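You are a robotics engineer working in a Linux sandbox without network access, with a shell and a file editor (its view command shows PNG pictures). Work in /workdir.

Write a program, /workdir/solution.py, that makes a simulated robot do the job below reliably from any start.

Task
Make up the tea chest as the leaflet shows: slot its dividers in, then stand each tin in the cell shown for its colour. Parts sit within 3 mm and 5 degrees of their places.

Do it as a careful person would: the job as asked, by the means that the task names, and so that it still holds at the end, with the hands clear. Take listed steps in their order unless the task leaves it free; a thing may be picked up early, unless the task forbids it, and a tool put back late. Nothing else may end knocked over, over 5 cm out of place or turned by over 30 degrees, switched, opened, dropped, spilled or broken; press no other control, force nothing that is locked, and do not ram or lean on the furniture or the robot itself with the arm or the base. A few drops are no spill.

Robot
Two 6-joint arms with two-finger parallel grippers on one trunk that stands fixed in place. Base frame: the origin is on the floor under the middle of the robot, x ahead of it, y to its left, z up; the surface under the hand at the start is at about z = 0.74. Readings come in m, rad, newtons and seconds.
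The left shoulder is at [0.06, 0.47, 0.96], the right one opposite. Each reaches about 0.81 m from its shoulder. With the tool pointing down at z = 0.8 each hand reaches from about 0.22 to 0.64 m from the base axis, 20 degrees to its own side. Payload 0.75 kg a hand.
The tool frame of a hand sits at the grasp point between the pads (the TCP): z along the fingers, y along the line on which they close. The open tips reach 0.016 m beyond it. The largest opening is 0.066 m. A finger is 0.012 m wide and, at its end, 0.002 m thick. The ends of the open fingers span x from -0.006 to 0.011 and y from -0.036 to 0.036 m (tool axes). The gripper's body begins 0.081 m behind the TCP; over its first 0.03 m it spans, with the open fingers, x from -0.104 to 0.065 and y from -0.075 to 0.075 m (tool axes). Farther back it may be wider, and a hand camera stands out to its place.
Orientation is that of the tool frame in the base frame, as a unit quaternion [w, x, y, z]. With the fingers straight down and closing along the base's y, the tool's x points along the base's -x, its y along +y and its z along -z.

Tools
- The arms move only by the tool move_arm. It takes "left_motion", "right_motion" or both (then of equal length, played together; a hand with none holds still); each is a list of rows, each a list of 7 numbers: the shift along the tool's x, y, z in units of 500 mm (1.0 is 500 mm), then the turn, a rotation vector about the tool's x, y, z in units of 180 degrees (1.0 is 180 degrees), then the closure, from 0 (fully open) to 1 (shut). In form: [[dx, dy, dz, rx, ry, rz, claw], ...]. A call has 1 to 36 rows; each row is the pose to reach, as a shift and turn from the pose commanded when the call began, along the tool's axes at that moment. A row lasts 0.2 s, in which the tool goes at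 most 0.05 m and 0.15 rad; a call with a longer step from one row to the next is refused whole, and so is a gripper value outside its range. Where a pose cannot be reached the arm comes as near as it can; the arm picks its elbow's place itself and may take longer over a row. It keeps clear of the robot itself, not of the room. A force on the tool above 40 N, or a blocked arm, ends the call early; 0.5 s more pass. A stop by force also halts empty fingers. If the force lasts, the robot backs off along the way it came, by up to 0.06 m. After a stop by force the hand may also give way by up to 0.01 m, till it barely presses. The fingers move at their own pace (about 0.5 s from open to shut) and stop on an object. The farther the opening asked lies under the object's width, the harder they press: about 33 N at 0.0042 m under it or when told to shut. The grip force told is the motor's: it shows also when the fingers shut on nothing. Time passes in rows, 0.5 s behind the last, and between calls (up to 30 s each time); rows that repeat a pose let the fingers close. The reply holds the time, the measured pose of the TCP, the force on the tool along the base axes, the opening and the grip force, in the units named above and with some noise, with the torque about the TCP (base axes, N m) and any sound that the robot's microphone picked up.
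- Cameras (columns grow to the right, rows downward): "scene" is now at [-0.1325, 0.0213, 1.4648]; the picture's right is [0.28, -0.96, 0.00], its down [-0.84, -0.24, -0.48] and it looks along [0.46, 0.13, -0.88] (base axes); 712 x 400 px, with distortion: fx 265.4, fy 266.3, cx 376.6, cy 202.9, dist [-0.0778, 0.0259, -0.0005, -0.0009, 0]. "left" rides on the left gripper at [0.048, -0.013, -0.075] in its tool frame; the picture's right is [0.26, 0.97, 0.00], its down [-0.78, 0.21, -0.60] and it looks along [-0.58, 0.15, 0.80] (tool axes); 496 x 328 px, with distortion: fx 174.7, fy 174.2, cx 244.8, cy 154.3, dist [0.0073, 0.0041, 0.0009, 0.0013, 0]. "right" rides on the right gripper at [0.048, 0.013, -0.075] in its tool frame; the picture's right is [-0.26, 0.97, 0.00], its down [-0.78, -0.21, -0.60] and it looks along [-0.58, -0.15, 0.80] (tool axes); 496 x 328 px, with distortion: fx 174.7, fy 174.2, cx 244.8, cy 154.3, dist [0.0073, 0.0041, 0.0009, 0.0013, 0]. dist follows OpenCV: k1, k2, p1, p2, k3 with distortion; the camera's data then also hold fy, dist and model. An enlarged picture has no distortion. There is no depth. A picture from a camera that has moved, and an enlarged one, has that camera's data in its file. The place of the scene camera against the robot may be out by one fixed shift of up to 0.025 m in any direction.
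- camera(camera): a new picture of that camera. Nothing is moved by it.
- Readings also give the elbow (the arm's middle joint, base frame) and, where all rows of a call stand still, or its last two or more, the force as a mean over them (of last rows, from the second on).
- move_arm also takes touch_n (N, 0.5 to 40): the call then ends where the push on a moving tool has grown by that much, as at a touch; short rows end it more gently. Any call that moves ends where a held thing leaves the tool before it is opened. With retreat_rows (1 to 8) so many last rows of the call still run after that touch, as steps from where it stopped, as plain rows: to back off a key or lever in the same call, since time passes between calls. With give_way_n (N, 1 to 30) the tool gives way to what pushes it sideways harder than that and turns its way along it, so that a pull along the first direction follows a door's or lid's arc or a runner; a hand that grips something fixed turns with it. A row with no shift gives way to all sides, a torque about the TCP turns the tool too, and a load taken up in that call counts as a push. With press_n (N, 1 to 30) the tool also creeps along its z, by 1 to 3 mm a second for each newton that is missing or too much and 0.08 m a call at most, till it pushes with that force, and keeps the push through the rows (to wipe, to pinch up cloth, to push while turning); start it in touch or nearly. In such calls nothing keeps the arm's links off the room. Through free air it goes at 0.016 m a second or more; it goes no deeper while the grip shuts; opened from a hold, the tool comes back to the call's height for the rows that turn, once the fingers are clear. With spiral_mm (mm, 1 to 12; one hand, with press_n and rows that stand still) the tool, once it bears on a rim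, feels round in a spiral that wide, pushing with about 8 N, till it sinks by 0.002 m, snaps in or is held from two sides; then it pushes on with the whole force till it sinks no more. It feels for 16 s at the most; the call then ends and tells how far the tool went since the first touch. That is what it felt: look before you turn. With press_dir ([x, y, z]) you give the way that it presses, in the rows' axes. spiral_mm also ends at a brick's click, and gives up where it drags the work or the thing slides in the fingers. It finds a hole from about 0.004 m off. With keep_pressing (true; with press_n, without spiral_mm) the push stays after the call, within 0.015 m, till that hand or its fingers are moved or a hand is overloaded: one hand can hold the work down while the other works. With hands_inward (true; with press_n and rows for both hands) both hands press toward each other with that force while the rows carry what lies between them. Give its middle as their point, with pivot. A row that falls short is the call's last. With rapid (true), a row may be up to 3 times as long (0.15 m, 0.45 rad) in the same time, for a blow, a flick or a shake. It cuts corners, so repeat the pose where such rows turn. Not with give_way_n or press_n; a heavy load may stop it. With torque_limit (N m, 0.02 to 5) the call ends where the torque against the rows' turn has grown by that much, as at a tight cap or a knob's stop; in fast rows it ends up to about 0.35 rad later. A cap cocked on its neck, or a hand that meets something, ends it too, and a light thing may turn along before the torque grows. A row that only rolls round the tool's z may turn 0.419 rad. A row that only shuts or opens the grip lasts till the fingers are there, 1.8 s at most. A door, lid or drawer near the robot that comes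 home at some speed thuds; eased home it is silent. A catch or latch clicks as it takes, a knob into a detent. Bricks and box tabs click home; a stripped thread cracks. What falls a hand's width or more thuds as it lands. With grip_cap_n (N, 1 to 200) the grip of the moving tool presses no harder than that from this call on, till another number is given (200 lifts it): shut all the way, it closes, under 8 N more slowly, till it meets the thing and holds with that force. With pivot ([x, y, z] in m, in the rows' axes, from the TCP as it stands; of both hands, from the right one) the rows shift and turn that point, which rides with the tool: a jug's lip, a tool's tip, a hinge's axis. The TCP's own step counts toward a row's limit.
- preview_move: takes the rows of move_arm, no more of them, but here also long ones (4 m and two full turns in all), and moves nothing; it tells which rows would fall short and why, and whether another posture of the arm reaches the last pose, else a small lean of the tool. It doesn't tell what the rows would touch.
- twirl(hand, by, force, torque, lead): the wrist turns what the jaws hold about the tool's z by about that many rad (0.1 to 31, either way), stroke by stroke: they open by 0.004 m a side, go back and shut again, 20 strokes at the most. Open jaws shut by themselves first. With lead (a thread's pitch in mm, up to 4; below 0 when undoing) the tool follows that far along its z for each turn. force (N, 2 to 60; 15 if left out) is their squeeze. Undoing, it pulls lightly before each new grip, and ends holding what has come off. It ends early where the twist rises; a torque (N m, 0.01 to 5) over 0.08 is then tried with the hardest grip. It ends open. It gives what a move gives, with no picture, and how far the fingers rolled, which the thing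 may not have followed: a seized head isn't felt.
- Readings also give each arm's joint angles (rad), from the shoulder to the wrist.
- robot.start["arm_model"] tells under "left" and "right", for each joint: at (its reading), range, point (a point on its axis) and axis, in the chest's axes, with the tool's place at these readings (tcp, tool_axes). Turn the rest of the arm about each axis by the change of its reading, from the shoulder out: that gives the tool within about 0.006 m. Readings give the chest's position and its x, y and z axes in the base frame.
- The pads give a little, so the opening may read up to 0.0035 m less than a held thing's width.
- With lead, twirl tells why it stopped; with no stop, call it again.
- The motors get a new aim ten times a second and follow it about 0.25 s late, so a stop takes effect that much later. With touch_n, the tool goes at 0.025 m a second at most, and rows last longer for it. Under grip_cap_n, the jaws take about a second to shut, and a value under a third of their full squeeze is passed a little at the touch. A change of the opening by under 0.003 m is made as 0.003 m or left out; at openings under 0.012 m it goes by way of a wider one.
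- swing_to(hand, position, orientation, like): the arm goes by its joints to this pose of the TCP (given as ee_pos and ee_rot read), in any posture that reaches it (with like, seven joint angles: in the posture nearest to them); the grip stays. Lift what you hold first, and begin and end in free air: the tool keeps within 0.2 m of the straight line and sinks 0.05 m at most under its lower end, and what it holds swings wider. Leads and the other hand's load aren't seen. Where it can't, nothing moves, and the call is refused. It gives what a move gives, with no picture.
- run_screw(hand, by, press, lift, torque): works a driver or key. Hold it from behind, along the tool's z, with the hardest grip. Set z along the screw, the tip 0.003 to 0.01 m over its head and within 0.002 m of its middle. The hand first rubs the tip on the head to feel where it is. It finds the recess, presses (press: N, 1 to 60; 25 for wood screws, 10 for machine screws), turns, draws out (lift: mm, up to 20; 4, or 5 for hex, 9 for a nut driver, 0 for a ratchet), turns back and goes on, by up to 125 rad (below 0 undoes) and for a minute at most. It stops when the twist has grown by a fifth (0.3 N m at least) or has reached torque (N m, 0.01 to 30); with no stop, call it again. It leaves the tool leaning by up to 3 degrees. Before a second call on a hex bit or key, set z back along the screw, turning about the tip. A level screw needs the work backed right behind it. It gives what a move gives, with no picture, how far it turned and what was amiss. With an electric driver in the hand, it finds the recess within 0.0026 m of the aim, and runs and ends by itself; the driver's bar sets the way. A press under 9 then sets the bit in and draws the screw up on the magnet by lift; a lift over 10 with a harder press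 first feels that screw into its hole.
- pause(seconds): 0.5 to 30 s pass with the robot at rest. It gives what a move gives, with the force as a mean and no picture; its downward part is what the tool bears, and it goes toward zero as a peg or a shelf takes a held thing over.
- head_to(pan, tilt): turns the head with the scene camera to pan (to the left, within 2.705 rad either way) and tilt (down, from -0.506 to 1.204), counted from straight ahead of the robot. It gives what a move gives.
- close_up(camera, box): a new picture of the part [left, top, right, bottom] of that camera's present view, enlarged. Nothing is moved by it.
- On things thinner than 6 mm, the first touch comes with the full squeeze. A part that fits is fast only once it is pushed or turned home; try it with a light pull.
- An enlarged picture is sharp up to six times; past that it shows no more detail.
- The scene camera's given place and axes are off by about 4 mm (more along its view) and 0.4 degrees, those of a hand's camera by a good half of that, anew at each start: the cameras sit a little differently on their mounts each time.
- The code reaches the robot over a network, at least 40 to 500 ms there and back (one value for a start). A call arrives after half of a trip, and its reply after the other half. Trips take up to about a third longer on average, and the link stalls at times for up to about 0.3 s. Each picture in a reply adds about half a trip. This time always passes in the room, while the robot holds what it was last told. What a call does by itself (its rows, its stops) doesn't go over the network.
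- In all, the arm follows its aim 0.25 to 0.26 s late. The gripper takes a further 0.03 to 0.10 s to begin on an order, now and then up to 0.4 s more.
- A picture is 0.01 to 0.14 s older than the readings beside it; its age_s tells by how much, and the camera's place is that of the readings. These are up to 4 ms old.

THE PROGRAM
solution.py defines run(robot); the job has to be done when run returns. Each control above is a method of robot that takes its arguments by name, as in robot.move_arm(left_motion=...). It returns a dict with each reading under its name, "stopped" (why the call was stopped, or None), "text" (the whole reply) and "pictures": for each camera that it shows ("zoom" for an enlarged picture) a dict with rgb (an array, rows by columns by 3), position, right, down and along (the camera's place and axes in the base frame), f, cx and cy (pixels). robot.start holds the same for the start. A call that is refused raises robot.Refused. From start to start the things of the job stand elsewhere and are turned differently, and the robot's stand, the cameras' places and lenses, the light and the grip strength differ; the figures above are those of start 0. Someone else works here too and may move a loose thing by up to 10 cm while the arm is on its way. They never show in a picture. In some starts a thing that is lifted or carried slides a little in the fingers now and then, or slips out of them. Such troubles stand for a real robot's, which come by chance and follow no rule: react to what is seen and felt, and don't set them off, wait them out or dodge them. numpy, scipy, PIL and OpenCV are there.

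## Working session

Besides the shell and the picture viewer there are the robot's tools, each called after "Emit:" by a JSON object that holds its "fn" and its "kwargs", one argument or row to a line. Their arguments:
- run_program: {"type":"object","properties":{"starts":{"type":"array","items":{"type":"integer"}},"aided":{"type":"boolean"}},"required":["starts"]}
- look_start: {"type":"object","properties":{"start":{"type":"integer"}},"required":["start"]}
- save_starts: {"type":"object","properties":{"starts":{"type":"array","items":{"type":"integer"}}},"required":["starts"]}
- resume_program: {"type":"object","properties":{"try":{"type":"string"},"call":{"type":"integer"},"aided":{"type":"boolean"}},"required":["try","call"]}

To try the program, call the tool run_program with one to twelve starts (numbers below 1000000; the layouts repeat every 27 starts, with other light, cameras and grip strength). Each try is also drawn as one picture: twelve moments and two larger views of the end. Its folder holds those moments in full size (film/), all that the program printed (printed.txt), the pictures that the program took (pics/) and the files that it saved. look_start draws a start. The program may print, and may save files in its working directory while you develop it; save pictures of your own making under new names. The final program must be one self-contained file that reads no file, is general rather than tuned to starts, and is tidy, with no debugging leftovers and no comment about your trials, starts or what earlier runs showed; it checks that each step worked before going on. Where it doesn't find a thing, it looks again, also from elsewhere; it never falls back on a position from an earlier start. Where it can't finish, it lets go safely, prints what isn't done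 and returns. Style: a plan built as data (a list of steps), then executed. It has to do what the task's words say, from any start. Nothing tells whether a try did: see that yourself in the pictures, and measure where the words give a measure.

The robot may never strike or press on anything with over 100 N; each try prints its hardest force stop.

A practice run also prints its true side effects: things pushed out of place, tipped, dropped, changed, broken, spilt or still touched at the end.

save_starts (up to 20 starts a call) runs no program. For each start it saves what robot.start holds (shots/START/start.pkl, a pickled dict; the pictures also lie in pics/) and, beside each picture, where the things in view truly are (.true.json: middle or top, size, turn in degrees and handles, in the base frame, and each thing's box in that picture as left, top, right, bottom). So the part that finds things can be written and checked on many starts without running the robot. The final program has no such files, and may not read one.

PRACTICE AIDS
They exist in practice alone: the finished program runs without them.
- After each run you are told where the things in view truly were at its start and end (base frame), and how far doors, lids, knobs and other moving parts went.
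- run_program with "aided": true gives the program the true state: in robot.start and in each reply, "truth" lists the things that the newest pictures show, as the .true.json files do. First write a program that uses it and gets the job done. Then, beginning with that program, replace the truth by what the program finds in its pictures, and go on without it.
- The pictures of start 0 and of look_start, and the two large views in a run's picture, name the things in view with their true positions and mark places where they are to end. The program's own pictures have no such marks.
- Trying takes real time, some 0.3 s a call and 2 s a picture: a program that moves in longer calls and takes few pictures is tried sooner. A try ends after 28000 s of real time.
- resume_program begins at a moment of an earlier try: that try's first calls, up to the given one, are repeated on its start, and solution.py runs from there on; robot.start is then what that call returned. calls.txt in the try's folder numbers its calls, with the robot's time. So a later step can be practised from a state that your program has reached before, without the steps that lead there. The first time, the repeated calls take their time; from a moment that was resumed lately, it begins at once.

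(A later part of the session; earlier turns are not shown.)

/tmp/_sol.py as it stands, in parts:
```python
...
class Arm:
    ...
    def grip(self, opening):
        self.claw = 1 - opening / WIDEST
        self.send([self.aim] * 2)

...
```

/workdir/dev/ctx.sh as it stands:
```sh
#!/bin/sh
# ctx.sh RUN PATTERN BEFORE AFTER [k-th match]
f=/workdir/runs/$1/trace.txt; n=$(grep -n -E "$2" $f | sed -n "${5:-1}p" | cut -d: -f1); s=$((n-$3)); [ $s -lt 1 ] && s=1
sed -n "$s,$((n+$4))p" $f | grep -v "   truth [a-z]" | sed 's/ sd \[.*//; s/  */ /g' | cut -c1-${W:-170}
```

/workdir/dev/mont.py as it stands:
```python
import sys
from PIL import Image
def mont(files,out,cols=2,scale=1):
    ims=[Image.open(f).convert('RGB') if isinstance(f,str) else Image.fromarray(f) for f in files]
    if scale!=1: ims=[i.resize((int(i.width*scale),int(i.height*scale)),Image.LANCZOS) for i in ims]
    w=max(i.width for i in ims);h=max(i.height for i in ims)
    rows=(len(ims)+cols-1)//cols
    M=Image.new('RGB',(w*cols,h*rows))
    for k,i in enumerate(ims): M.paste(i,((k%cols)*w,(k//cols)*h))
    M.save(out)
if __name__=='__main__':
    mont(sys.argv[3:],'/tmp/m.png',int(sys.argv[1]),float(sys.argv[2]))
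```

```bash
cd /workdir && cat > dev/story.sh <<'E'
#!/bin/sh
# story.sh RUN : events up to the first look at the tins
awk '/INSPECT/{n++} n<2' /workdir/runs/$1/trace.txt | grep -E "TROUBLE|STOPPED|SOUND|Error|HAND_OVER|found|PUT_ASIDE|COAX" | grep -v "not in its cell" | sed 's/  */ /g; s/ is not / ~ /; s/TROUBLE/T/; s/ tin//g; s/ the / /g; s/ [0-9]*s\]/]/; s/HAND_OVER/HO/; s/grip.*back/back/' | cut -c1-120 | uniq -f1 -c | sed 's/^ *1 //; s/^ *//'
E
chmod +x dev/story.sh; for s in 3 5 11 13; do echo "== $s"; dev/story.sh 031_start$s; done
```

```text
== 3
[263] T dropped on purpose
[280] found [500.42 32.12 762.6 ] tilt 90 axis [ 0.3 0.95 -0. ] [([0.503, 0.035, 0.763], 90)]
[292] HO right left cost 5.6 lean 10 back [0.17 0.87 0.47]
[348] found [508.69 140.15 762.6 ] tilt 90 axis [ 0.62 0.78 -0. ] [([0.511, 0.142, 0.763], 90)]
[360] HO left right cost 4.5 lean 10 back [-0.19 -0.71 0.68]
[417] T dropped on purpose
[423] T black ~ where it was expected
[434] found [ 378.68 -165.36 762.6 ] tilt 90 axis [-0.68 -0.74 0. ] [([0.383, -0.162, 0.763], 90)]
[446] HO right left cost 4.2 lean 0 back [-0.29 0.59 0.75]
2 [521] T cream ~ where it was expected
[549] found [284.75 -59.74 773. ] tilt 180 axis [ 0. -0. -1.] [([0.289, -0.058, 0.773], 0)]
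[561] HO right left cost 9.5 lean 0 back [-0.06 0.98 0.18]
[571] T cream ~ where it was expected
[578] PUT_ASIDE right
[606] T dropped on purpose
[624] found [ 327.07 -165.57 773. ] tilt 180 axis [-0. 0. -1.] [([0.332, -0.164, 0.773], 180)]
[636] HO right left cost 8.6 lean 0 back [0.12 0.99 0.08]
[725] T dropped on purpose
[741] found [379.32 163.37 798.34] tilt 53 axis [ 0.78 -0.15 0.6 ] [([0.379, 0.165, 0.801], 53)]
[795] SOUND ['heard: thud']
[795] T dropped on purpose
[813] found [ 348.46 -256.04 762.6 ] tilt 90 axis [0.69 0.72 0. ] [([0.352, -0.254, 0.763], 90)]
2 [828] T red slid in fingers
[869] T dropped on purpose
[870] SOUND ['heard: thud']
== 5
[118] STOPPED move_arm stopped in row 4 (left hand): held thing left tool; commanded pose is now measured one
[118] T left arm was stopped: stopped in row 4 (left hand): held thing left tool; commanded pose is now measured one
[125] T first short divider ~ where it was expected
[337] T dropped on purpose
[355] found [246.09 -3.72 773. ] tilt 180 axis [-0. -0. -1.] [([0.244, -0.005, 0.773], 180)]
[367] HO right left cost 9.5 lean 20 back [0. 0.94 0.33]
[465] T dropped on purpose
[483] found [ 356.48 -208.06 762.6 ] tilt 90 axis [0.81 0.58 0. ] [([0.355, -0.208, 0.763], 90)]
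[495] HO right left cost 8.6 lean 20 back [-0.29 0.68 0.67]
[536] T orange ~ where it was expected
[552] found [438.89 71.66 777.92] tilt 178 axis [ 0.04 0. -1. ] [([0.435, 0.071, 0.78], 180)]
[564] HO left right cost 11.4 lean 37 back [ 0.13 -0.95 0.27]
[635] SOUND ['heard: thud']
[636] STOPPED move_arm stopped in row 1 (left hand): held thing left tool; commanded pose is now measured one
[636] T left arm was stopped: stopped in row 1 (left hand): held thing left tool; commanded pose is now measured one
[644] T cream ~ where it was expected
[656] found [309.27 -22.74 762.6 ] tilt 90 axis [-0.18 0.98 0. ] [([0.307, -0.024, 0.763], 90)]
[668] HO right left cost 4.8 lean 10 back [0.15 0.75 0.65]
[726] SOUND ['heard: thud']
[726] T dropped on purpose
[732] T black ~ where it was expected
[743] found [ 436.23 -118.43 762.6 ] tilt 90 axis [-0.5 -0.87 0. ] [([0.433, -0.12, 0.763], 90)]
[755] HO right left cost 4.5 lean 0 back [-0.29 0.59 0.75]
[847] T dropped on purpose
[864] found [456.59 201.55 762.6 ] tilt 90 axis [-0.31 -0.95 0. ] [([0.455, 0.202, 0.763], 90)]
2 [879] T red slid in fingers
[920] T dropped on purpose
[938] found [304.53 -88.28 762.6 ] tilt 90 axis [-0.72 -0.7 0. ] [([0.302, -0.089, 0.763], 90)]
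[950] HO right left cost 4.1 lean 0 back [-0.29 0.59 0.75]
[1013] T dropped on purpose
[1031] found [211.78 -2.95 762.6 ] tilt 90 axis [-0.61 0.79 0. ] [([0.209, -0.002, 0.763], 90)]
[1044] HO right left cost 6.8 lean 0 back [-0.06 0.86 0.5 ]
[1056] T green ~ where it was expected
[1063] HO right left cost 7.3 lean 0 back [-0.06 0.86 0.5 ]
[1072] T green ~ where it was expected
[1079] PUT_ASIDE right
[1132] SOUND ['heard: thud']
[1132] T dropped on purpose
[1150] found [237.98 237.24 762.6 ] tilt 90 axis [-1. 0.08 0. ] [([0.238, 0.236, 0.763], 90)]
[1162] HO left right cost 9.5 lean 37 back [-0.37 -0.56 0.74]
== 11
[281] SOUND ['heard: thud']
[281] T dropped on purpose
[298] found [ 551.5 -178.67 762.6 ] tilt 90 axis [0.69 0.73 0. ] [([0.55, -0.174, 0.763], 90)]
[310] HO right left cost 5.8 lean 20 back [0.14 0.78 0.61]
2 [352] T yellow does not show in fingers
[408] T dropped on purpose
[452] STOPPED move_arm stopped in row 1 (left hand): held thing left tool; commanded pose is now measured one
[452] SOUND ['heard: thud']
[452] T left arm was stopped: stopped in row 1 (left hand): held thing left tool; commanded pose is now measured one
[453] SOUND ['heard: thud']
7 [474] T green ~ there
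[542] T green is nowhere in view
[558] STOPPED move_arm stopped in row 6 (right hand): held thing left tool; commanded pose is now measured one
[558] T right arm was stopped: stopped in row 6 (right hand): held thing left tool; commanded pose is now measured one
[577] found [ 538.74 -208.99 762.6 ] tilt 90 axis [-0.32 0.95 0. ] [([0.536, -0.207, 0.763], 90)]
[592] T red slid in fingers
[609] found [ 557.17 -203.53 762.6 ] tilt 90 axis [-0.32 0.95 0. ] [([0.555, -0.201, 0.763], 90)]
[624] T red slid in fingers
[644] SOUND ['heard: thud']
[644] T dropped on purpose
2 [695] T fingers did not get round orange
[724] found [389.2 25.07 780.89] tilt 179 axis [ 0.02 0.01 -1. ] [([0.385, 0.026, 0.78], 0)]
[729] T orange ~ where it was expected
[749] SOUND ['heard: thud']
[749] T dropped on purpose
[766] found [465.75 150.66 762.6 ] tilt 90 axis [-0.82 0.58 0. ] [([0.461, 0.153, 0.763], 90)]
[778] HO left right cost 9.1 lean 29 back [-0.2 -0.72 0.67]
[845] T dropped on purpose
[846] SOUND ['heard: thud']
[851] T cream ~ where it was expected
18 [862] T cream ~ there
[1050] T cream is nowhere in view
[1054] T cream ~ where it was expected
18 [1065] T cream ~ there
[1254] T cream is nowhere in view
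[1272] SOUND ['heard: thud']
[1272] T dropped on purpose
[1290] found [ 284.58 -264.49 773. ] tilt 180 axis [-0. 0. -1.] [([0.283, -0.264, 0.773], 180)]
[1302] HO right left cost 8.5 lean 20 back [-0.05 0.82 0.58]
== 13
[294] T dropped on purpose
[311] found [ 453.62 -129.7 762.6 ] tilt 90 axis [ 0.92 -0.4 -0. ] [([0.454, -0.121, 0.763], 90)]
2 [311] T no arm has a clear way to bring purple to its place
[358] T dropped on purpose
[364] T cream ~ where it was expected
[376] found [ 240.11 -147.8 762.6 ] tilt 90 axis [ 0.15 -0.99 -0. ] [([0.242, -0.143, 0.763], 90)]
[388] HO right left cost 7.7 lean 29 back [-0.1 0.71 0.69]
[445] T orange ~ where it was expected
[465] T dropped on purpose
3 [483] T orange ~ there
[517] found [270.41 -65.7 762.6 ] tilt 90 axis [ 0.99 -0.17 -0. ] [([0.27, -0.062, 0.763], 90)]
[530] HO right left cost 8.2 lean 29 back [-0.11 0.67 0.73]
[613] T dropped on purpose
[630] found [366.19 -6.24 819.84] tilt 1 axis [-0.01 0. 1. ] [([0.365, 0.0, 0.82], 0)]
2 [694] T dropped on purpose
[779] found [390.88 -34.27 801.5 ] tilt 134 axis [-0.1 0.71 -0.69] [([0.391, -0.028, 0.801], 133)]
[791] HO right left cost 7.0 lean 20 back [-0.05 0.82 0.58]
[849] SOUND ['heard: thud']
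[849] T dropped on purpose
[867] found [ 255.13 -345.52 762.6 ] tilt 90 axis [-0.51 -0.86 -0. ] [([0.261, -0.34, 0.763], 90)]
[879] HO right left cost 5.3 lean 10 back [-0.24 0.66 0.71]
[937] T dropped on purpose
[954] found [420.32 -37.86 820.31] tilt 0 axis [ 0. -0.01 1. ] [([0.42, -0.031, 0.82], 0)]
```

```bash
cd /workdir && sed -n 1,110p src/c_vision.py
```

```text
# ---------------------------------------------------------------- pictures and model fitting

class View:
    """A picture with its camera; mend is a correction of the camera's given pose."""

    def __init__(self, picture, mend=Pose()):
        self.rgb = np.asarray(picture["rgb"])
        self.smooth = cv2.GaussianBlur(self.rgb.astype(np.float32), (0, 0), 0.8)
        axes = np.c_[picture["right"], picture["down"], picture["along"]]
        self.pose = mend @ Pose(picture["position"], Rotation.from_matrix(axes).as_matrix())
        self.f = np.array([picture["f"], picture.get("fy", picture["f"])], float)
        self.c = np.array([picture["cx"], picture["cy"]], float)
        self.dist = np.array(picture.get("dist", np.zeros(5)), float)
        self.size = np.array(self.rgb.shape[1::-1])
        self.clear = np.ones(self.rgb.shape[:2], np.uint8)

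    def project(self, points):
        local = self.pose.inv()(points)
        depth = np.maximum(local[..., 2], 0.004)
        x, y = local[..., 0] / depth, local[..., 1] / depth
        k1, k2, p1, p2, _ = self.dist
        r2 = np.minimum(x * x + y * y, 4.0)
        gain = 1 + k1 * r2 + k2 * r2 * r2
        bent = [x * gain + 2 * p1 * x * y + p2 * (r2 + 2 * x * x), y * gain + p1 * (r2 + 2 * y * y) + 2 * p2 * x * y]
        return np.stack(bent, -1) * self.f + self.c

    def rays(self, stride=1):
        """The lines of sight through the pixels, leaving the lens's distortion aside."""
        pixels = np.stack(np.meshgrid(*[np.arange(stride // 2, size, stride) for size in self.size]), -1)
        return unit(np.dstack([(pixels - self.c) / self.f, np.ones(pixels.shape[:2])]) @ self.pose.R.T)

    def news(self, before):
        """How clearly each pixel differs from an earlier picture that was taken from the same place."""
        pixels, near = before.project(self.pose.p + self.rays()), np.ones((3, 3))
        low, high = (before.sample(pixels, bound(before.smooth, near)) for bound in (cv2.erode, cv2.dilate))
        return np.clip(np.abs(np.log((self.smooth + 8) / (np.clip(self.smooth, low, high) + 8))).max(2) / 0.06 - 0.7, 0, 1)

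    def sample(self, pixels, image=None):
        pixels = np.asarray(pixels, np.float32)
        flat = pixels.reshape(-1, 2)
        grid = np.resize(flat, (len(flat) // 4096 + 1, 4096, 2))
        values = cv2.remap(self.smooth if image is None else image, grid, None, cv2.INTER_LINEAR,
                           borderMode=cv2.BORDER_REPLICATE)
        return values.reshape(-1, *values.shape[2:])[:len(flat)].reshape(*pixels.shape[:-1], *values.shape[2:])

    def shows(self, pixels):
        inside = ((pixels > 2) & (pixels < self.size - 3)).all(-1)
        index = np.clip(np.round(pixels), 0, self.size - 1).astype(int)
        return inside & (self.clear[index[..., 1], index[..., 0]] > 0)

    def box(self, points):
        """The part of the picture to enlarge for these points."""
        pixels = self.project(points)
        half = self.size / 2 * np.clip((np.ptp(pixels, axis=0) / self.size).max(), 1 / 6, 1)
        middle = np.clip((pixels.min(0) + pixels.max(0)) / 2, half, self.size - half)
        return [int(edge) for edge in np.r_[middle - half, middle + half]]

    def blank(self, points, margin=0):
        """Leave the outline of these points out of the picture."""
        hull = cv2.convexHull(np.clip(self.project(points), -8000, 8000).astype(np.int32))
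        cv2.fillConvexPoly(self.clear, hull, 0)
        if margin:
            cv2.polylines(self.clear, [hull], True, 0, int(2 * margin))

    def blank_fingers(self, tool, opening, margin):
        for side in (-1, 1):
            sections = tool(finger_sections(opening, side))
            for a, b in zip(sections, sections[1:]):
                self.blank(np.vstack([a, b]), self.f[0] * margin)

    def blank_arm(self, arm):
        self.blank_fingers(arm.tool, arm.opening, 0.008)
        for part in HAND_BOXES:
            self.blank(arm.tool(box_points(part, 1)), self.f[0] * 0.008)
        joints = [arm.tool(arm.chain.wrist), arm.elbow, arm.chain.shoulder]
        for a, b in zip(joints, joints[1:]):
            self.blank(np.vstack([a + 0.035 * CUBE, b + 0.035 * CUBE]))


def slides(*moves):
    """Freedoms of a fit: each a likely shift, as rows of (shift, turn about the base's origin)."""
    return np.array([np.r_[move, 0, 0, 0] for move in moves])


def swivels(about, *turns):
    return np.array([np.r_[np.cross(about, vector), vector] for vector in turns])


def anywhere(about, shift, angle):
    return np.vstack([slides(*np.eye(3) * shift), swivels(about, *np.eye(3) * angle)])


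def along_table(about, shift, angle):
    return np.vstack([slides(X * shift, Y * shift), swivels(about, Z * angle)])


def apart(blocks):
    """For each block of freedoms, the rows of all blocks with only its own not zero."""
    return [np.vstack([other * (j == k) for j, other in enumerate(blocks)]) for k in range(len(blocks))]


def twisted(pose, twist):
    return pose.turned(twist[3:]).shifted(twist[:3] + np.cross(twist[3:], pose.p))


def visible_edges(view, movers, others, spacing):
    """Points of the movers' edges and lines that stand clear in the view, with the colour step expected at each."""
    eye, parts = view.pose.p, []
    for shape, pose in movers:
        outline = shape.edges(pose.inv()(eye))
```

```bash
cd /workdir && W=190 dev/ctx.sh 031_start5 "red tin slid" 32 1 | grep -v scan; echo; W=190 dev/ctx.sh 031_start11 "red tin slid" 22 1 | grep -v scan
```

```text
[864 1571s] fit447 red v4 sc 0.52 n 364 d [-1.3 0.57 -0.19] [ 1.25 2.34 -0.01]
[864 1571s] fit448 red v4 sc 0.57 n 373 d [-0.08 -0.03 -0.03] [-0. 0. -0.]
[864 1571s] fit449 red v4 sc 0.52 n 364 d [-0.8 0.39 -0.28] [ 1.26 2.35 -0. ]
[864 1571s] fit450 red v4 sc 0.50 n 367 d [ 0. 2.3 -0.17] [0.78 0. 0. ]
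[864 1571s] found [456.59 201.55 762.6 ] tilt 90 axis [-0.31 -0.95 0. ] [([0.455, 0.202, 0.763], 90)]
[864 1571s] TAKE red tin left cost 4.1 lean 90 grip [ 4. 0. 16.] back [0. 0. 1.]
[865 1585s] l n23 free err [-3.3 0.03 -2.64] [0.14 0.27 0.16] dq [ 3.5 -1.3 12.1 0.6 -5.6 6. ] z 110.1 op 65.8
[866 1585s] fit451 red v1 sc 0.61 n 104 d [ 3.16 -0.3 1.97] [-0.28 -0.28 -0.01]
[868 1589s] l n6 free err [0.69 1.24 1.56] [ 0.28 -0. 0.18] dq [-1.2 -1.6 -3.2 -4.9 7.4 4.5] z 69.1 op 58.8
[869 1589s] fit452 red v1 sc 0.57 n 135 d [-0.49 -0.13 0.12] [ 0.21 -0.54 -0. ]
[869 1589s] CLOSE_ON red tin left cost 4.1 lean 90 grip [ 4. 0. 16.] back [0. 0. 1.]
[870 1591s] l n8 free err [ 1.07 -0.77 -0.13] [-0.25 -0.44 0.1 ] dq [ 0.3 -0.9 2.5 -0.4 -10.4 2.3] z 34.1 op 58.8
[871 1593s] l n3 cont err [ 0.01 -1.18 -1.1 ] [-0.32 0.06 0.11] dq [-0.1 2.9 -1. 6.7 -4. -2.4] z 27.1 op 58.8
[872 1594s] LIFT left
[873 1596s] l n6 cont err [-0.11 0.46 -2.41] [ 0.21 0.47 -0. ] dq [-1.3 8.7 -7. 1.6 7.3 -2.1] z 44.8 op 44.1
[873 1596s] CHECK_HOLD left
[875 1596s] fit453 red v2 sc 0.47 n 216 d [-5.8 -0.4 -3.3] [-0.02 2.65 0.02]
[875 1596s] fit454 red v2 sc 0.32 n 191 d [-12.55 -0.57 -0.85] [ 0.01 5.46 -0.07]
[875 1596s] fit455 red v2 sc 0.47 n 222 d [-9.94 0.03 -1.2 ] [ 0.12 0.69 -0.01]
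[875 1596s] fit456 red v2 sc 0.47 n 220 d [-6.29 -0.01 0.27] [ 0.11 10.81 -0.03]
[875 1596s] fit457 red v2 sc 0.24 n 225 d [-6.96 -0.35 -2.69] [ 0.04 0.77 -0.03]
[875 1596s] fit458 red v2 sc 0.46 n 218 d [-12.62 0.01 1.77] [ 0.07 10.46 -0.02]
[875 1596s] fit459 red v2 sc 0.47 n 218 d [-2.28 -0.42 -5.03] [-0.03 -7.21 0.03]
[875 1596s] fit460 red v2 sc 0.22 n 190 d [ 2.05 -1.24 2.35] [ 0.07 -0.23 -0.13]
[875 1596s] fit461 red v2 sc 0.30 n 190 d [-2.68 -0.53 -2.73] [ 0.04 -4.39 -0.01]
[875 1596s] hold: pad in part [10. 0.4 20.9] lat -0.4 roll,yaw [-0.03 0.03] lean -93.24
[875 1596s] TRUE [0.456, 0.202, 0.781] 162.0 90 mine [456.62 203.54 782.38] rel None
[875 1596s] RELEASE_AT left 
[876 1602s] l n13 cont err [0.03 1.79 3.07] [ 0.09 -0.28 -0.27] dq [ -1.6 -10.6 8.3 -5. -0.9 -3.1] z 23.3 op 43.0
[876 1602s] LET_GO left
[878 1605s] l n6 cont err [-0.14 0.27 -1.93] [0.21 0.07 0.19] dq [ 0.7 4.7 -1.3 -3. -0.5 5.7] z 42.2 op 53.9
[879 1607s] l n3 free err [-1.57 0.9 -1.72] [ 0.28 0.55 -0.01] dq [-0.2 4.1 -0.9 1. 7.5 -0.7] z 70.5 op 53.9
[879 1607s] TROUBLE the red tin slid in the fingers
[879 1607s] RECOVER

[577 1040s] fit404 red v4 sc 0.56 n 367 d [-2. -1.12 0.52] [-1.24 1.89 0.01]
[577 1040s] fit405 red v4 sc 0.58 n 386 d [-0. -3.38 2.3 ] [-0.43 -0. -0. ]
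[577 1040s] found [ 538.74 -208.99 762.6 ] tilt 90 axis [-0.32 0.95 0. ] [([0.536, -0.207, 0.763], 90)]
[577 1040s] TAKE red tin right cost 4.3 lean 90 grip [ 4. 0. 16.] back [-0.25 -0.08 0.97]
[578 1054s] r n26 free err [-1.03 2.11 0.43] [ 0.08 0.08 -0.01] dq [ 4.3 -0.1 -1.6 1. 2.4 4. ] z 121.7 op 65.8
[579 1054s] fit406 red v1 sc 0.65 n 101 d [ 3.43 -0.89 2.91] [-0.14 0. -0.02]
[581 1057s] r n8 free err [ 1.23 -1.18 2.55] [ 0.01 -0.18 -0.16] dq [-2.6 -4.4 -1. -1.7 2.6 1. ] z 68.4 op 57.8
[582 1057s] fit407 red v1 sc 0.59 n 125 d [-0.27 0.62 0.96] [ 0.13 -0.93 -0. ]
[582 1057s] CLOSE_ON red tin right cost 4.3 lean 90 grip [ 4. 0. 16.] back [-0.25 -0.08 0.97]
[583 1060s] r n8 free err [-0.58 0.31 -1.7 ] [-0.02 -0.05 -0.03] dq [ 1.4 2.2 2.8 -2.2 -5.4 3.6] z 31.7 op 57.8
[584 1061s] r n2 cont err [ 1.18 0.48 -1.29] [-0.02 -0.05 -0.04] dq [ 0.1 5.9 -6.5 -1.4 0. 1.6] z 26.4 op 57.8
[585 1063s] LIFT right
[586 1065s] r n6 cont err [-1.01 -0.3 -1.33] [-0.2 0.31 0.09] dq [ 0.4 2.5 -0.9 -0. 4.8 -1.4] z 45.2 op 42.9
[586 1065s] CHECK_HOLD right
[588 1065s] fit408 red v2 sc 0.53 n 177 d [-8.46 0.23 -4.41] [ 0.02 3.21 -0.01]
[588 1065s] hold: pad in part [12.98 -0.22 20.99] lat 0.22 roll,yaw [ 0.02 -0.02] lean -93.47
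[588 1065s] TRUE [0.537, -0.207, 0.784] -160.0 90 mine [ 538.32 -210.02 785.46] rel None
[588 1065s] RELEASE_AT right 
[589 1069s] r n15 cont err [ 0.94 -0.44 5.39] [ 0.04 -0.25 -0.3 ] dq [ -0.6 -11.2 1.4 -3.8 5.7 6.9] z 22.4 op 42.2
[589 1069s] LET_GO right
[591 1073s] r n6 cont err [0.57 0.78 0.87] [ 0.17 -0.2 -0.11] dq [ 0.7 -1.1 -0.3 0. -3. 2.9] z 50.3 op 54.2
[592 1074s] r n3 free err [-0.25 0.23 0.07] [0.1 0.11 0.08] dq [-0.4 -0.1 -0.3 4.1 1.1 -4. ] z 80.4 op 54.2
[592 1074s] TROUBLE the red tin slid in the fingers
[592 1074s] RECOVER
```

```bash
cd /workdir && W=190 dev/ctx.sh 031_start5 "STOPPED" 22 50 | grep -v scan
```

```text
[105 180s] errs {'chest': (2,), 'blue': (2,), 'cream': (3,), 'green': (4,), 'orange': (3,), 'black': (3,), 'yellow': (4,), 'purple': (4,), 'red': (3,), 'stand': (4,)}
[105 180s] mine chest [409.79 87.36 740. ] 9.9 {'leaflet': [594, -15, 740], 'blue tin': [351, -268, 740], 'cream tin': [351, -77, 740], 'green tin': [218, 50, 740], 'orange tin': [330, -450,
[105 180s] LOCATE first short divider
[106 180s] fit63 stand v1 sc 0.91 n 580 d [ 1.74 -2.22 0.55] [-0.16 -0.12 0.05]
[106 180s] fit64 short v1 sc 0.92 n 92 d [0. 0.22 0.09] [ 0.22 -0.02 -0.01]
[106 180s] TAKE first short divider left cost 1.0 lean 0 grip [-22. 0. 26.] back [0. 0. 1.]
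[107 188s] l n22 free err [ 0.31 1.44 -2.07] [ 0.03 0.05 -0.2 ] dq [-4.9 4.9 3.1 -0.2 -7. -8.2] z 110.7 op 66.1
[108 188s] fit65 stand v1 sc 0.80 n 351 d [ 0.2 0.52 -0.93] [0.37 0.28 0.05]
[108 188s] fit66 short v1 sc 0.81 n 49 d [-0.02 -0.06 -0.01] [ 0.12 0. -0.05]
[110 192s] l n6 free err [ 1.08 -2.09 0.62] [-0.03 0.05 -0.04] dq [ 4.1 2.9 -8. 1.3 5.5 2.4] z 71.3 op 24.8
[111 192s] fit67 short v1 sc 0.85 n 85 d [ 0.15 -0.24 0.12] [-0.29 -0.01 0.01]
[111 192s] CLOSE_ON first short divider left cost 1.0 lean 0 grip [-22. 0. 26.] back [0. 0. 1.]
[112 194s] l n5 free err [ 0.21 -0.12 -0.67] [ 0.02 -0.39 -0.13] dq [ 2.5 0.3 3.6 -6.8 -9.6 6. ] z 49.3 op 24.8
[113 195s] l n2 free err [ 2.3 -0.35 1.17] [-0.37 -0.33 0.21] dq [-4.8 -2.7 -2.5 5.6 -3. -5.9] z 45.1 op 24.8
[114 197s] LIFT left
[115 199s] l n6 cont err [ 1.11 -0.27 -0.14] [ 0.08 -0.11 0.18] dq [ 0.5 2.5 -3.3 -3.7 -0.2 6.5] z 64.6 op 3.2
[115 199s] CHECK_HOLD left
[117 199s] fit68 short v2 sc 0.68 n 110 d [-0.07 0.05 0.56] [ 0.07 -0.04 -0.01]
[117 199s] hold: pad in part [-21. -0.03 26.19] lat 0.03 roll,yaw [-0.07 -0.01] lean -0.34
[117 199s] TRUE [0.317, 0.317, 0.786] -85.0 0 mine [317.09 317.8 786.64] rel None
[118 201s] STOPPED move_arm stopped in row 4 (left hand): the held thing left the tool; the commanded pose is now the measured one
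[118 201s] TROUBLE the left arm was stopped: stopped in row 4 (left hand): the held thing left the tool; the commanded pose is now the measured one
[118 201s] RECOVER
[120 205s] l n10 cont err [ 2.29 -1.05 4.22] [-0.18 -0.54 -0.13] dq [ 0.6 -6.4 -9.3 -1.9 5.9 -0.6] z 166.9 op 11.9
[120 205s] PUT_IN first short divider
[120 205s] SURVEY
[121 210s] l n20 free err [0.46 0.12 1.7 ] [-0.28 -0.65 -0.33] dq [ -8.3 -3.5 -3.2 9. -1.7 -13.2] z 341.7 op 11.9
[123 211s] fit69 chest v1 sc 0.88 n 181 d [-0.87 1.1 0.23] [ 0.01 -0.04 0.91]
[124 211s] fit70 chest v1 sc 0.74 n 739 d [-0.29 -0.56 -0.28] [-0.09 0.03 -0.03]
[125 211s] errs {'chest': (2,), 'blue': (2,), 'cream': (3,), 'green': (4,), 'orange': (3,), 'black': (3,), 'yellow': (4,), 'purple': (4,), 'red': (3,), 'stand': (3,)}
[125 211s] mine chest [409.79 87.35 740. ] 9.9 {'leaflet': [594, -15, 740], 'blue tin': [351, -268, 740], 'cream tin': [351, -77, 740], 'green tin': [218, 50, 740], 'orange tin': [330, -450,
[125 211s] LOCATE first short divider
[125 211s] REVIEW first short divider
[125 211s] fit71 short v1 sc 0.02 n 98 d [ 0. 0.04 -0.83] [-0.01 0.29 0.01]
[125 211s] TROUBLE the first short divider is not where it was expected
[126 211s] fit72 stand v1 sc 0.88 n 590 d [ 0.99 -2.2 -0.16] [-0.07 -0.09 -0.13]
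[126 211s] fit73 short v1 sc 0.93 n 100 d [-7.44 -0.31 0.44] [ 0.06 -0.04 -0.03]
[126 211s] TAKE first short divider left cost 1.0 lean 0 grip [-22. 0. 26.] back [0. 0. 1.]
[127 219s] l n22 free err [ 0.23 0.39 -0.75] [ 0.03 -0.05 -0.1 ] dq [-1.1 1.8 1.2 -1.1 -3.5 -2. ] z 112.0 op 66.1
[128 219s] fit74 stand v1 sc 0.81 n 323 d [ 0.62 -0.06 0.26] [ 0.37 0.23 -0.01]
[128 219s] fit75 short v1 sc 0.75 n 44 d [-0.28 -0.03 -0.09] [-0.04 0.01 -0.02]
[130 223s] l n6 free err [-0.09 -0.37 1.26] [0.09 0.03 0.26] dq [ 2.2 -3.1 -2.1 -1.9 6.6 8.2] z 71.6 op 24.8
[131 223s] fit76 short v1 sc 0.83 n 90 d [-0.13 -0.08 -0.04] [-0.13 0. 0. ]
[131 223s] CLOSE_ON first short divider left cost 1.0 lean 0 grip [-22. 0. 26.] back [0. 0. 1.]
[132 224s] l n5 free err [-1.34 0.35 0.99] [0.34 0.19 0.16] dq [ 3.7 -3.7 0.3 -6.8 9.2 12.2] z 51.6 op 24.8
[133 226s] l n3 free err [ 0.37 -0.41 0.32] [-0.02 -0.08 -0.06] dq [ 0.9 -0.6 -0.9 -0.5 0.1 0.3] z 44.9 op 24.8
[134 227s] LIFT left
[135 230s] l n6 cont err [ 0.44 0.23 -0.63] [-0.16 -0.21 -0.22] dq [-2.1 0.6 2.6 1.5 -7.7 -7.2] z 63.9 op 3.2
[135 230s] CHECK_HOLD left
[137 230s] fit77 short v2 sc 0.67 n 93 d [ 0.53 -0.07 0.43] [-0.07 -0.36 -0.03]
[137 230s] hold: pad in part [-21.87 0.03 25.62] lat -0.03 roll,yaw [ 0.07 -0.03] lean 0.17
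[137 230s] TRUE [0.316, 0.325, 0.786] -85.0 0 mine [315.64 325.65 786.6 ] rel None
[138 232s] l n6 free err [ 0.35 -0.44 1.22] [-0.08 -0.11 -0.28] dq [ 0.5 -2.7 -1.9 0.6 2.2 -4.8] z 135.7 op 3.2
[139 235s] l n12 free err [-0.98 0.3 1.13] [-0.14 0.08 -0.06] dq [ 0.2 -4.8 4.2 2.7 -0.5 -1.9] z 135.4 op 3.2
[139 235s] SLOT left 
[139 235s] POST_WATCHER left 
[141 248s] r n56 free err [-6.3 1.26 0.78] [0.55 0.53 0.02] dq [12.6 -4.3 1.9 7.3 0. 10.9] z 159.1 op 66.1
[141 248s] OBSERVE left 
[143 248s] fit78 chest v1 sc 0.69 n 435 d [-0. 0.02 0.44] [ 0. -0.22 0.01]
[144 248s] fit79 chest v1 sc 0.74 n 697 d [ 0.3 -0.99 -0.97] [-0.21 -0.18 0.02]
```

```bash
cd /workdir && for p in "031_start1 yellow 1" "031_start1 yellow 2" "031_start3 cream 3" "031_start5 green 1" "031_start5 green 2"; do set -- $p; W=150 dev/ctx.sh $1 "TROUBLE the $2 tin is not where" 14 0 $3 | grep -E "fit|HAND_O|hold|TRUE|TROUB"; echo; done; grep -h -A12 "HAND_OVER" runs/031_start*/trace.txt | grep " v1 sc" | awk '{print $4,$7}' | tr '\n' ';'
```

```text
[583 1056s] HAND_OVER right left cost 8.4 lean 10 grip [ 1.62 0. 53.5 ] back [-0.06 0.71 0.7 ]
[587 1067s] fit325 yellow v2 sc 0.48 n 173 d [-1.1 -0.09 -0.44] [-0.01 0.86 0. ]
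[587 1067s] hold: pad in part [10.24 0.08 26.47] lat -0.08 roll,yaw [-0. 0.01] lean -78.7
[587 1067s] TRUE [0.344, 0.001, 0.967] -175.0 145 mine [348.11 -1.92 966.14] rel None
[590 1076s] fit326 yellow v1 sc 0.35 n 112 d [-2.45 -1. -1.03] [ 0.31 2.39 -0.02]
[593 1080s] fit327 yellow v1 sc 0.32 n 129 d [-0.57 -0.21 -0.56] [-0.15 0.56 -0. ]
[595 1084s] TROUBLE the yellow tin is not where it was expected

[606 1105s] fit333 yellow v2 sc 0.47 n 167 d [-4.17 -0.1 1.89] [-0.06 9.38 -0. ]
[606 1105s] fit334 yellow v2 sc 0.24 n 192 d [4.24 0.37 4.68] [ 0.23 -3.37 0.11]
[606 1105s] fit335 yellow v2 sc 0.47 n 164 d [-7.06 -0.1 7.98] [-0.06 9.3 -0.01]
[606 1105s] fit336 yellow v2 sc 0.47 n 163 d [ 4.66 -0.06 -1.47] [ 0.02 -9.92 0.02]
[606 1105s] fit337 yellow v2 sc 0.35 n 213 d [-5.41 -0.08 7.65] [-0.01 -8.5 -0. ]
[606 1105s] fit338 yellow v2 sc 0.47 n 162 d [-0.14 -0.06 3.35] [ 0.02 -9.91 0.02]
[606 1105s] hold: pad in part [10.25 0.07 26.58] lat -0.07 roll,yaw [0.01 0.03] lean -78.37
[606 1105s] TRUE [0.342, 0.005, 0.97] -174.0 145 mine [345.84 2.24 968.34] rel None
[609 1115s] fit339 yellow v1 sc 0.35 n 110 d [-1.95 1.33 1.32] [0.65 2.2 0.02]
[612 1119s] fit340 yellow v1 sc 0.33 n 127 d [-0.33 -0.38 0.59] [-0.21 0.41 -0. ]
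[614 1124s] TROUBLE the yellow tin is not where it was expected

[566 1156s] fit301 cream v2 sc 0.41 n 190 d [ 8.51 -0.02 3.96] [-0.11 4.93 -0.01]
[566 1156s] fit302 cream v2 sc 0.41 n 190 d [ 1.78 -0.03 2.62] [-0.12 4.89 -0.02]
[566 1156s] fit303 cream v2 sc 0.44 n 184 d [0.96 0.58 0.74] [0.32 5.97 0.01]
[566 1156s] fit304 cream v2 sc 0.26 n 154 d [ 3.11 -0.76 -1.75] [ -0.09 -11.12 0.04]
[566 1156s] fit305 cream v2 sc 0.44 n 184 d [7.81 0.59 0.89] [ 0.31 6. -0. ]
[566 1156s] fit306 cream v2 sc 0.42 n 198 d [ 0.27 -0.08 11.57] [-0.27 -7.44 -0.09]
[566 1156s] fit307 cream v2 sc 0.23 n 215 d [ 0.02 -0.02 6.58] [-0.01 6.09 -0. ]
[566 1156s] fit308 cream v2 sc 0.41 n 190 d [ 4.21 -0.04 3.54] [-0.12 -5.07 -0.04]
[566 1156s] hold: pad in part [-1.06 0.14 16.6 ] lat -0.14 roll,yaw [-0.41 -0.05] lean 162.91
[566 1156s] TRUE [0.353, 0.004, 0.969] 8.0 101 mine [349.09 0.31 968.12] rel None
[569 1168s] fit309 cream v1 sc 0.13 n 102 d [-1.45 -2.16 -0.2 ] [-0.27 0.98 -0.02]
[571 1173s] TROUBLE the cream tin is not where it was expected

[1048 1935s] fit555 green v2 sc 0.47 n 218 d [ 0.36 -0.19 -1.46] [0.39 4.34 0.11]
[1048 1935s] fit556 green v2 sc 0.23 n 204 d [2.32 0.69 6.98] [-0.09 1.41 -0.08]
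[1048 1935s] fit557 green v2 sc 0.37 n 197 d [3.19 0.23 2.18] [-0.03 3.13 -0.02]
[1048 1935s] fit558 green v2 sc 0.41 n 219 d [ 4.08 -0.21 -1.56] [ 0.12 -11.51 0.08]
[1048 1935s] fit559 green v2 sc 0.26 n 233 d [-3.73 0.46 4.75] [-0.04 -0.72 -0.06]
[1048 1935s] fit560 green v2 sc 0.43 n 192 d [10.04 -0.17 2.19] [ 0.16 -11.99 0.1 ]
[1048 1935s] hold: pad in part [-2.94 0.32 17.71] lat -0.32 roll,yaw [0.38 0.14] lean 140.49
[1048 1935s] TRUE [0.344, -0.001, 0.967] -142.0 114 mine [346.52 -0.5 966.61] rel None
[1051 1945s] fit561 green v1 sc 0.39 n 98 d [-1.77 0.12 1.97] [ 1. -1.19 -0.03]
[1054 1948s] fit562 green v1 sc 0.32 n 138 d [ 0.36 -0.13 -0.31] [-0.07 -0.17 -0. ]
[1056 1954s] TROUBLE the green tin is not where it was expected

[1063 1966s] HAND_OVER right left cost 7.3 lean 0 grip [-0.5 0. 49. ] back [-0.06 0.86 0.5 ]
[1067 1973s] fit565 green v2 sc 0.48 n 222 d [ 0.32 -0.11 0.01] [ 0.36 -0.44 0.14]
[1067 1973s] hold: pad in part [-3.13 0.23 17.73] lat -0.23 roll,yaw [0.37 0.12] lean 140.93
[1067 1973s] TRUE [0.349, -0.003, 0.965] -138.0 119 mine [351.55 -2.67 963.89] rel None
[1070 1983s] fit566 green v1 sc 0.30 n 94 d [-1.4 -0.95 2.16] [ 1.05 -0.83 -0.04]
[1072 1988s] TROUBLE the green tin is not where it was expected

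black 0.68;black 0.71;yellow 0.35;yellow 0.32;purple 0.63;purple 0.61;green 0.45;green 0.54;yellow 0.33;yellow 0.35;blue 0.76;blue 0.78;purple 0.69;purple 0.69;yellow 0.63;yellow 0.66;orange 0.38;orange 0.38;orange 0.62;orange 0.63;blue 0.40;blue 0.39;blue 0.71;blue 0.72;cream 0.59;cream 0.63;orange 0.57;orange 0.53;yellow 0.65;yellow 0.64;green 0.69;green 0.63;orange 0.39;orange 0.34;orange 0.64;orange 0.64;black 0.68;black 0.73;yellow 0.33;yellow 0.34;yellow 0.34;blue 0.70;blue 0.69;green 0.78;green 0.73;black 0.73;black 0.68;orange 0.61;orange 0.62;blue 0.45;blue 0.43;cream 0.12;orange 0.44;orange 0.43;yellow 0.35;yellow 0.36;yellow 0.66;yellow 0.69;purple 0.65;purple 0.65;orange 0.62;orange 0.60;cream 0.61;cream 0.62;black 0.82;black 0.75;blue 0.71;blue 0.62;green 0.30;yellow 0.57;yellow 0.58;orange 0.40;orange 0.43;green 0.34;green 0.32;yellow 0.36;yellow 0.35;yellow 0.66;yellow 0.66;black 0.75;black 0.72;orange 0.58;orange 0.59;yellow 0.46;yellow 0.53;cream 0.55;cream 0.58;
```

```bash
cd /workdir && python dev/mont.py 2 0.8 runs/031_start1/fit_327_0.jpg runs/031_start5/fit_562_0.jpg runs/031_start3/fit_309_0.jpg runs/031_start1/fit_325_0.jpg
```

```text
(no output)
```

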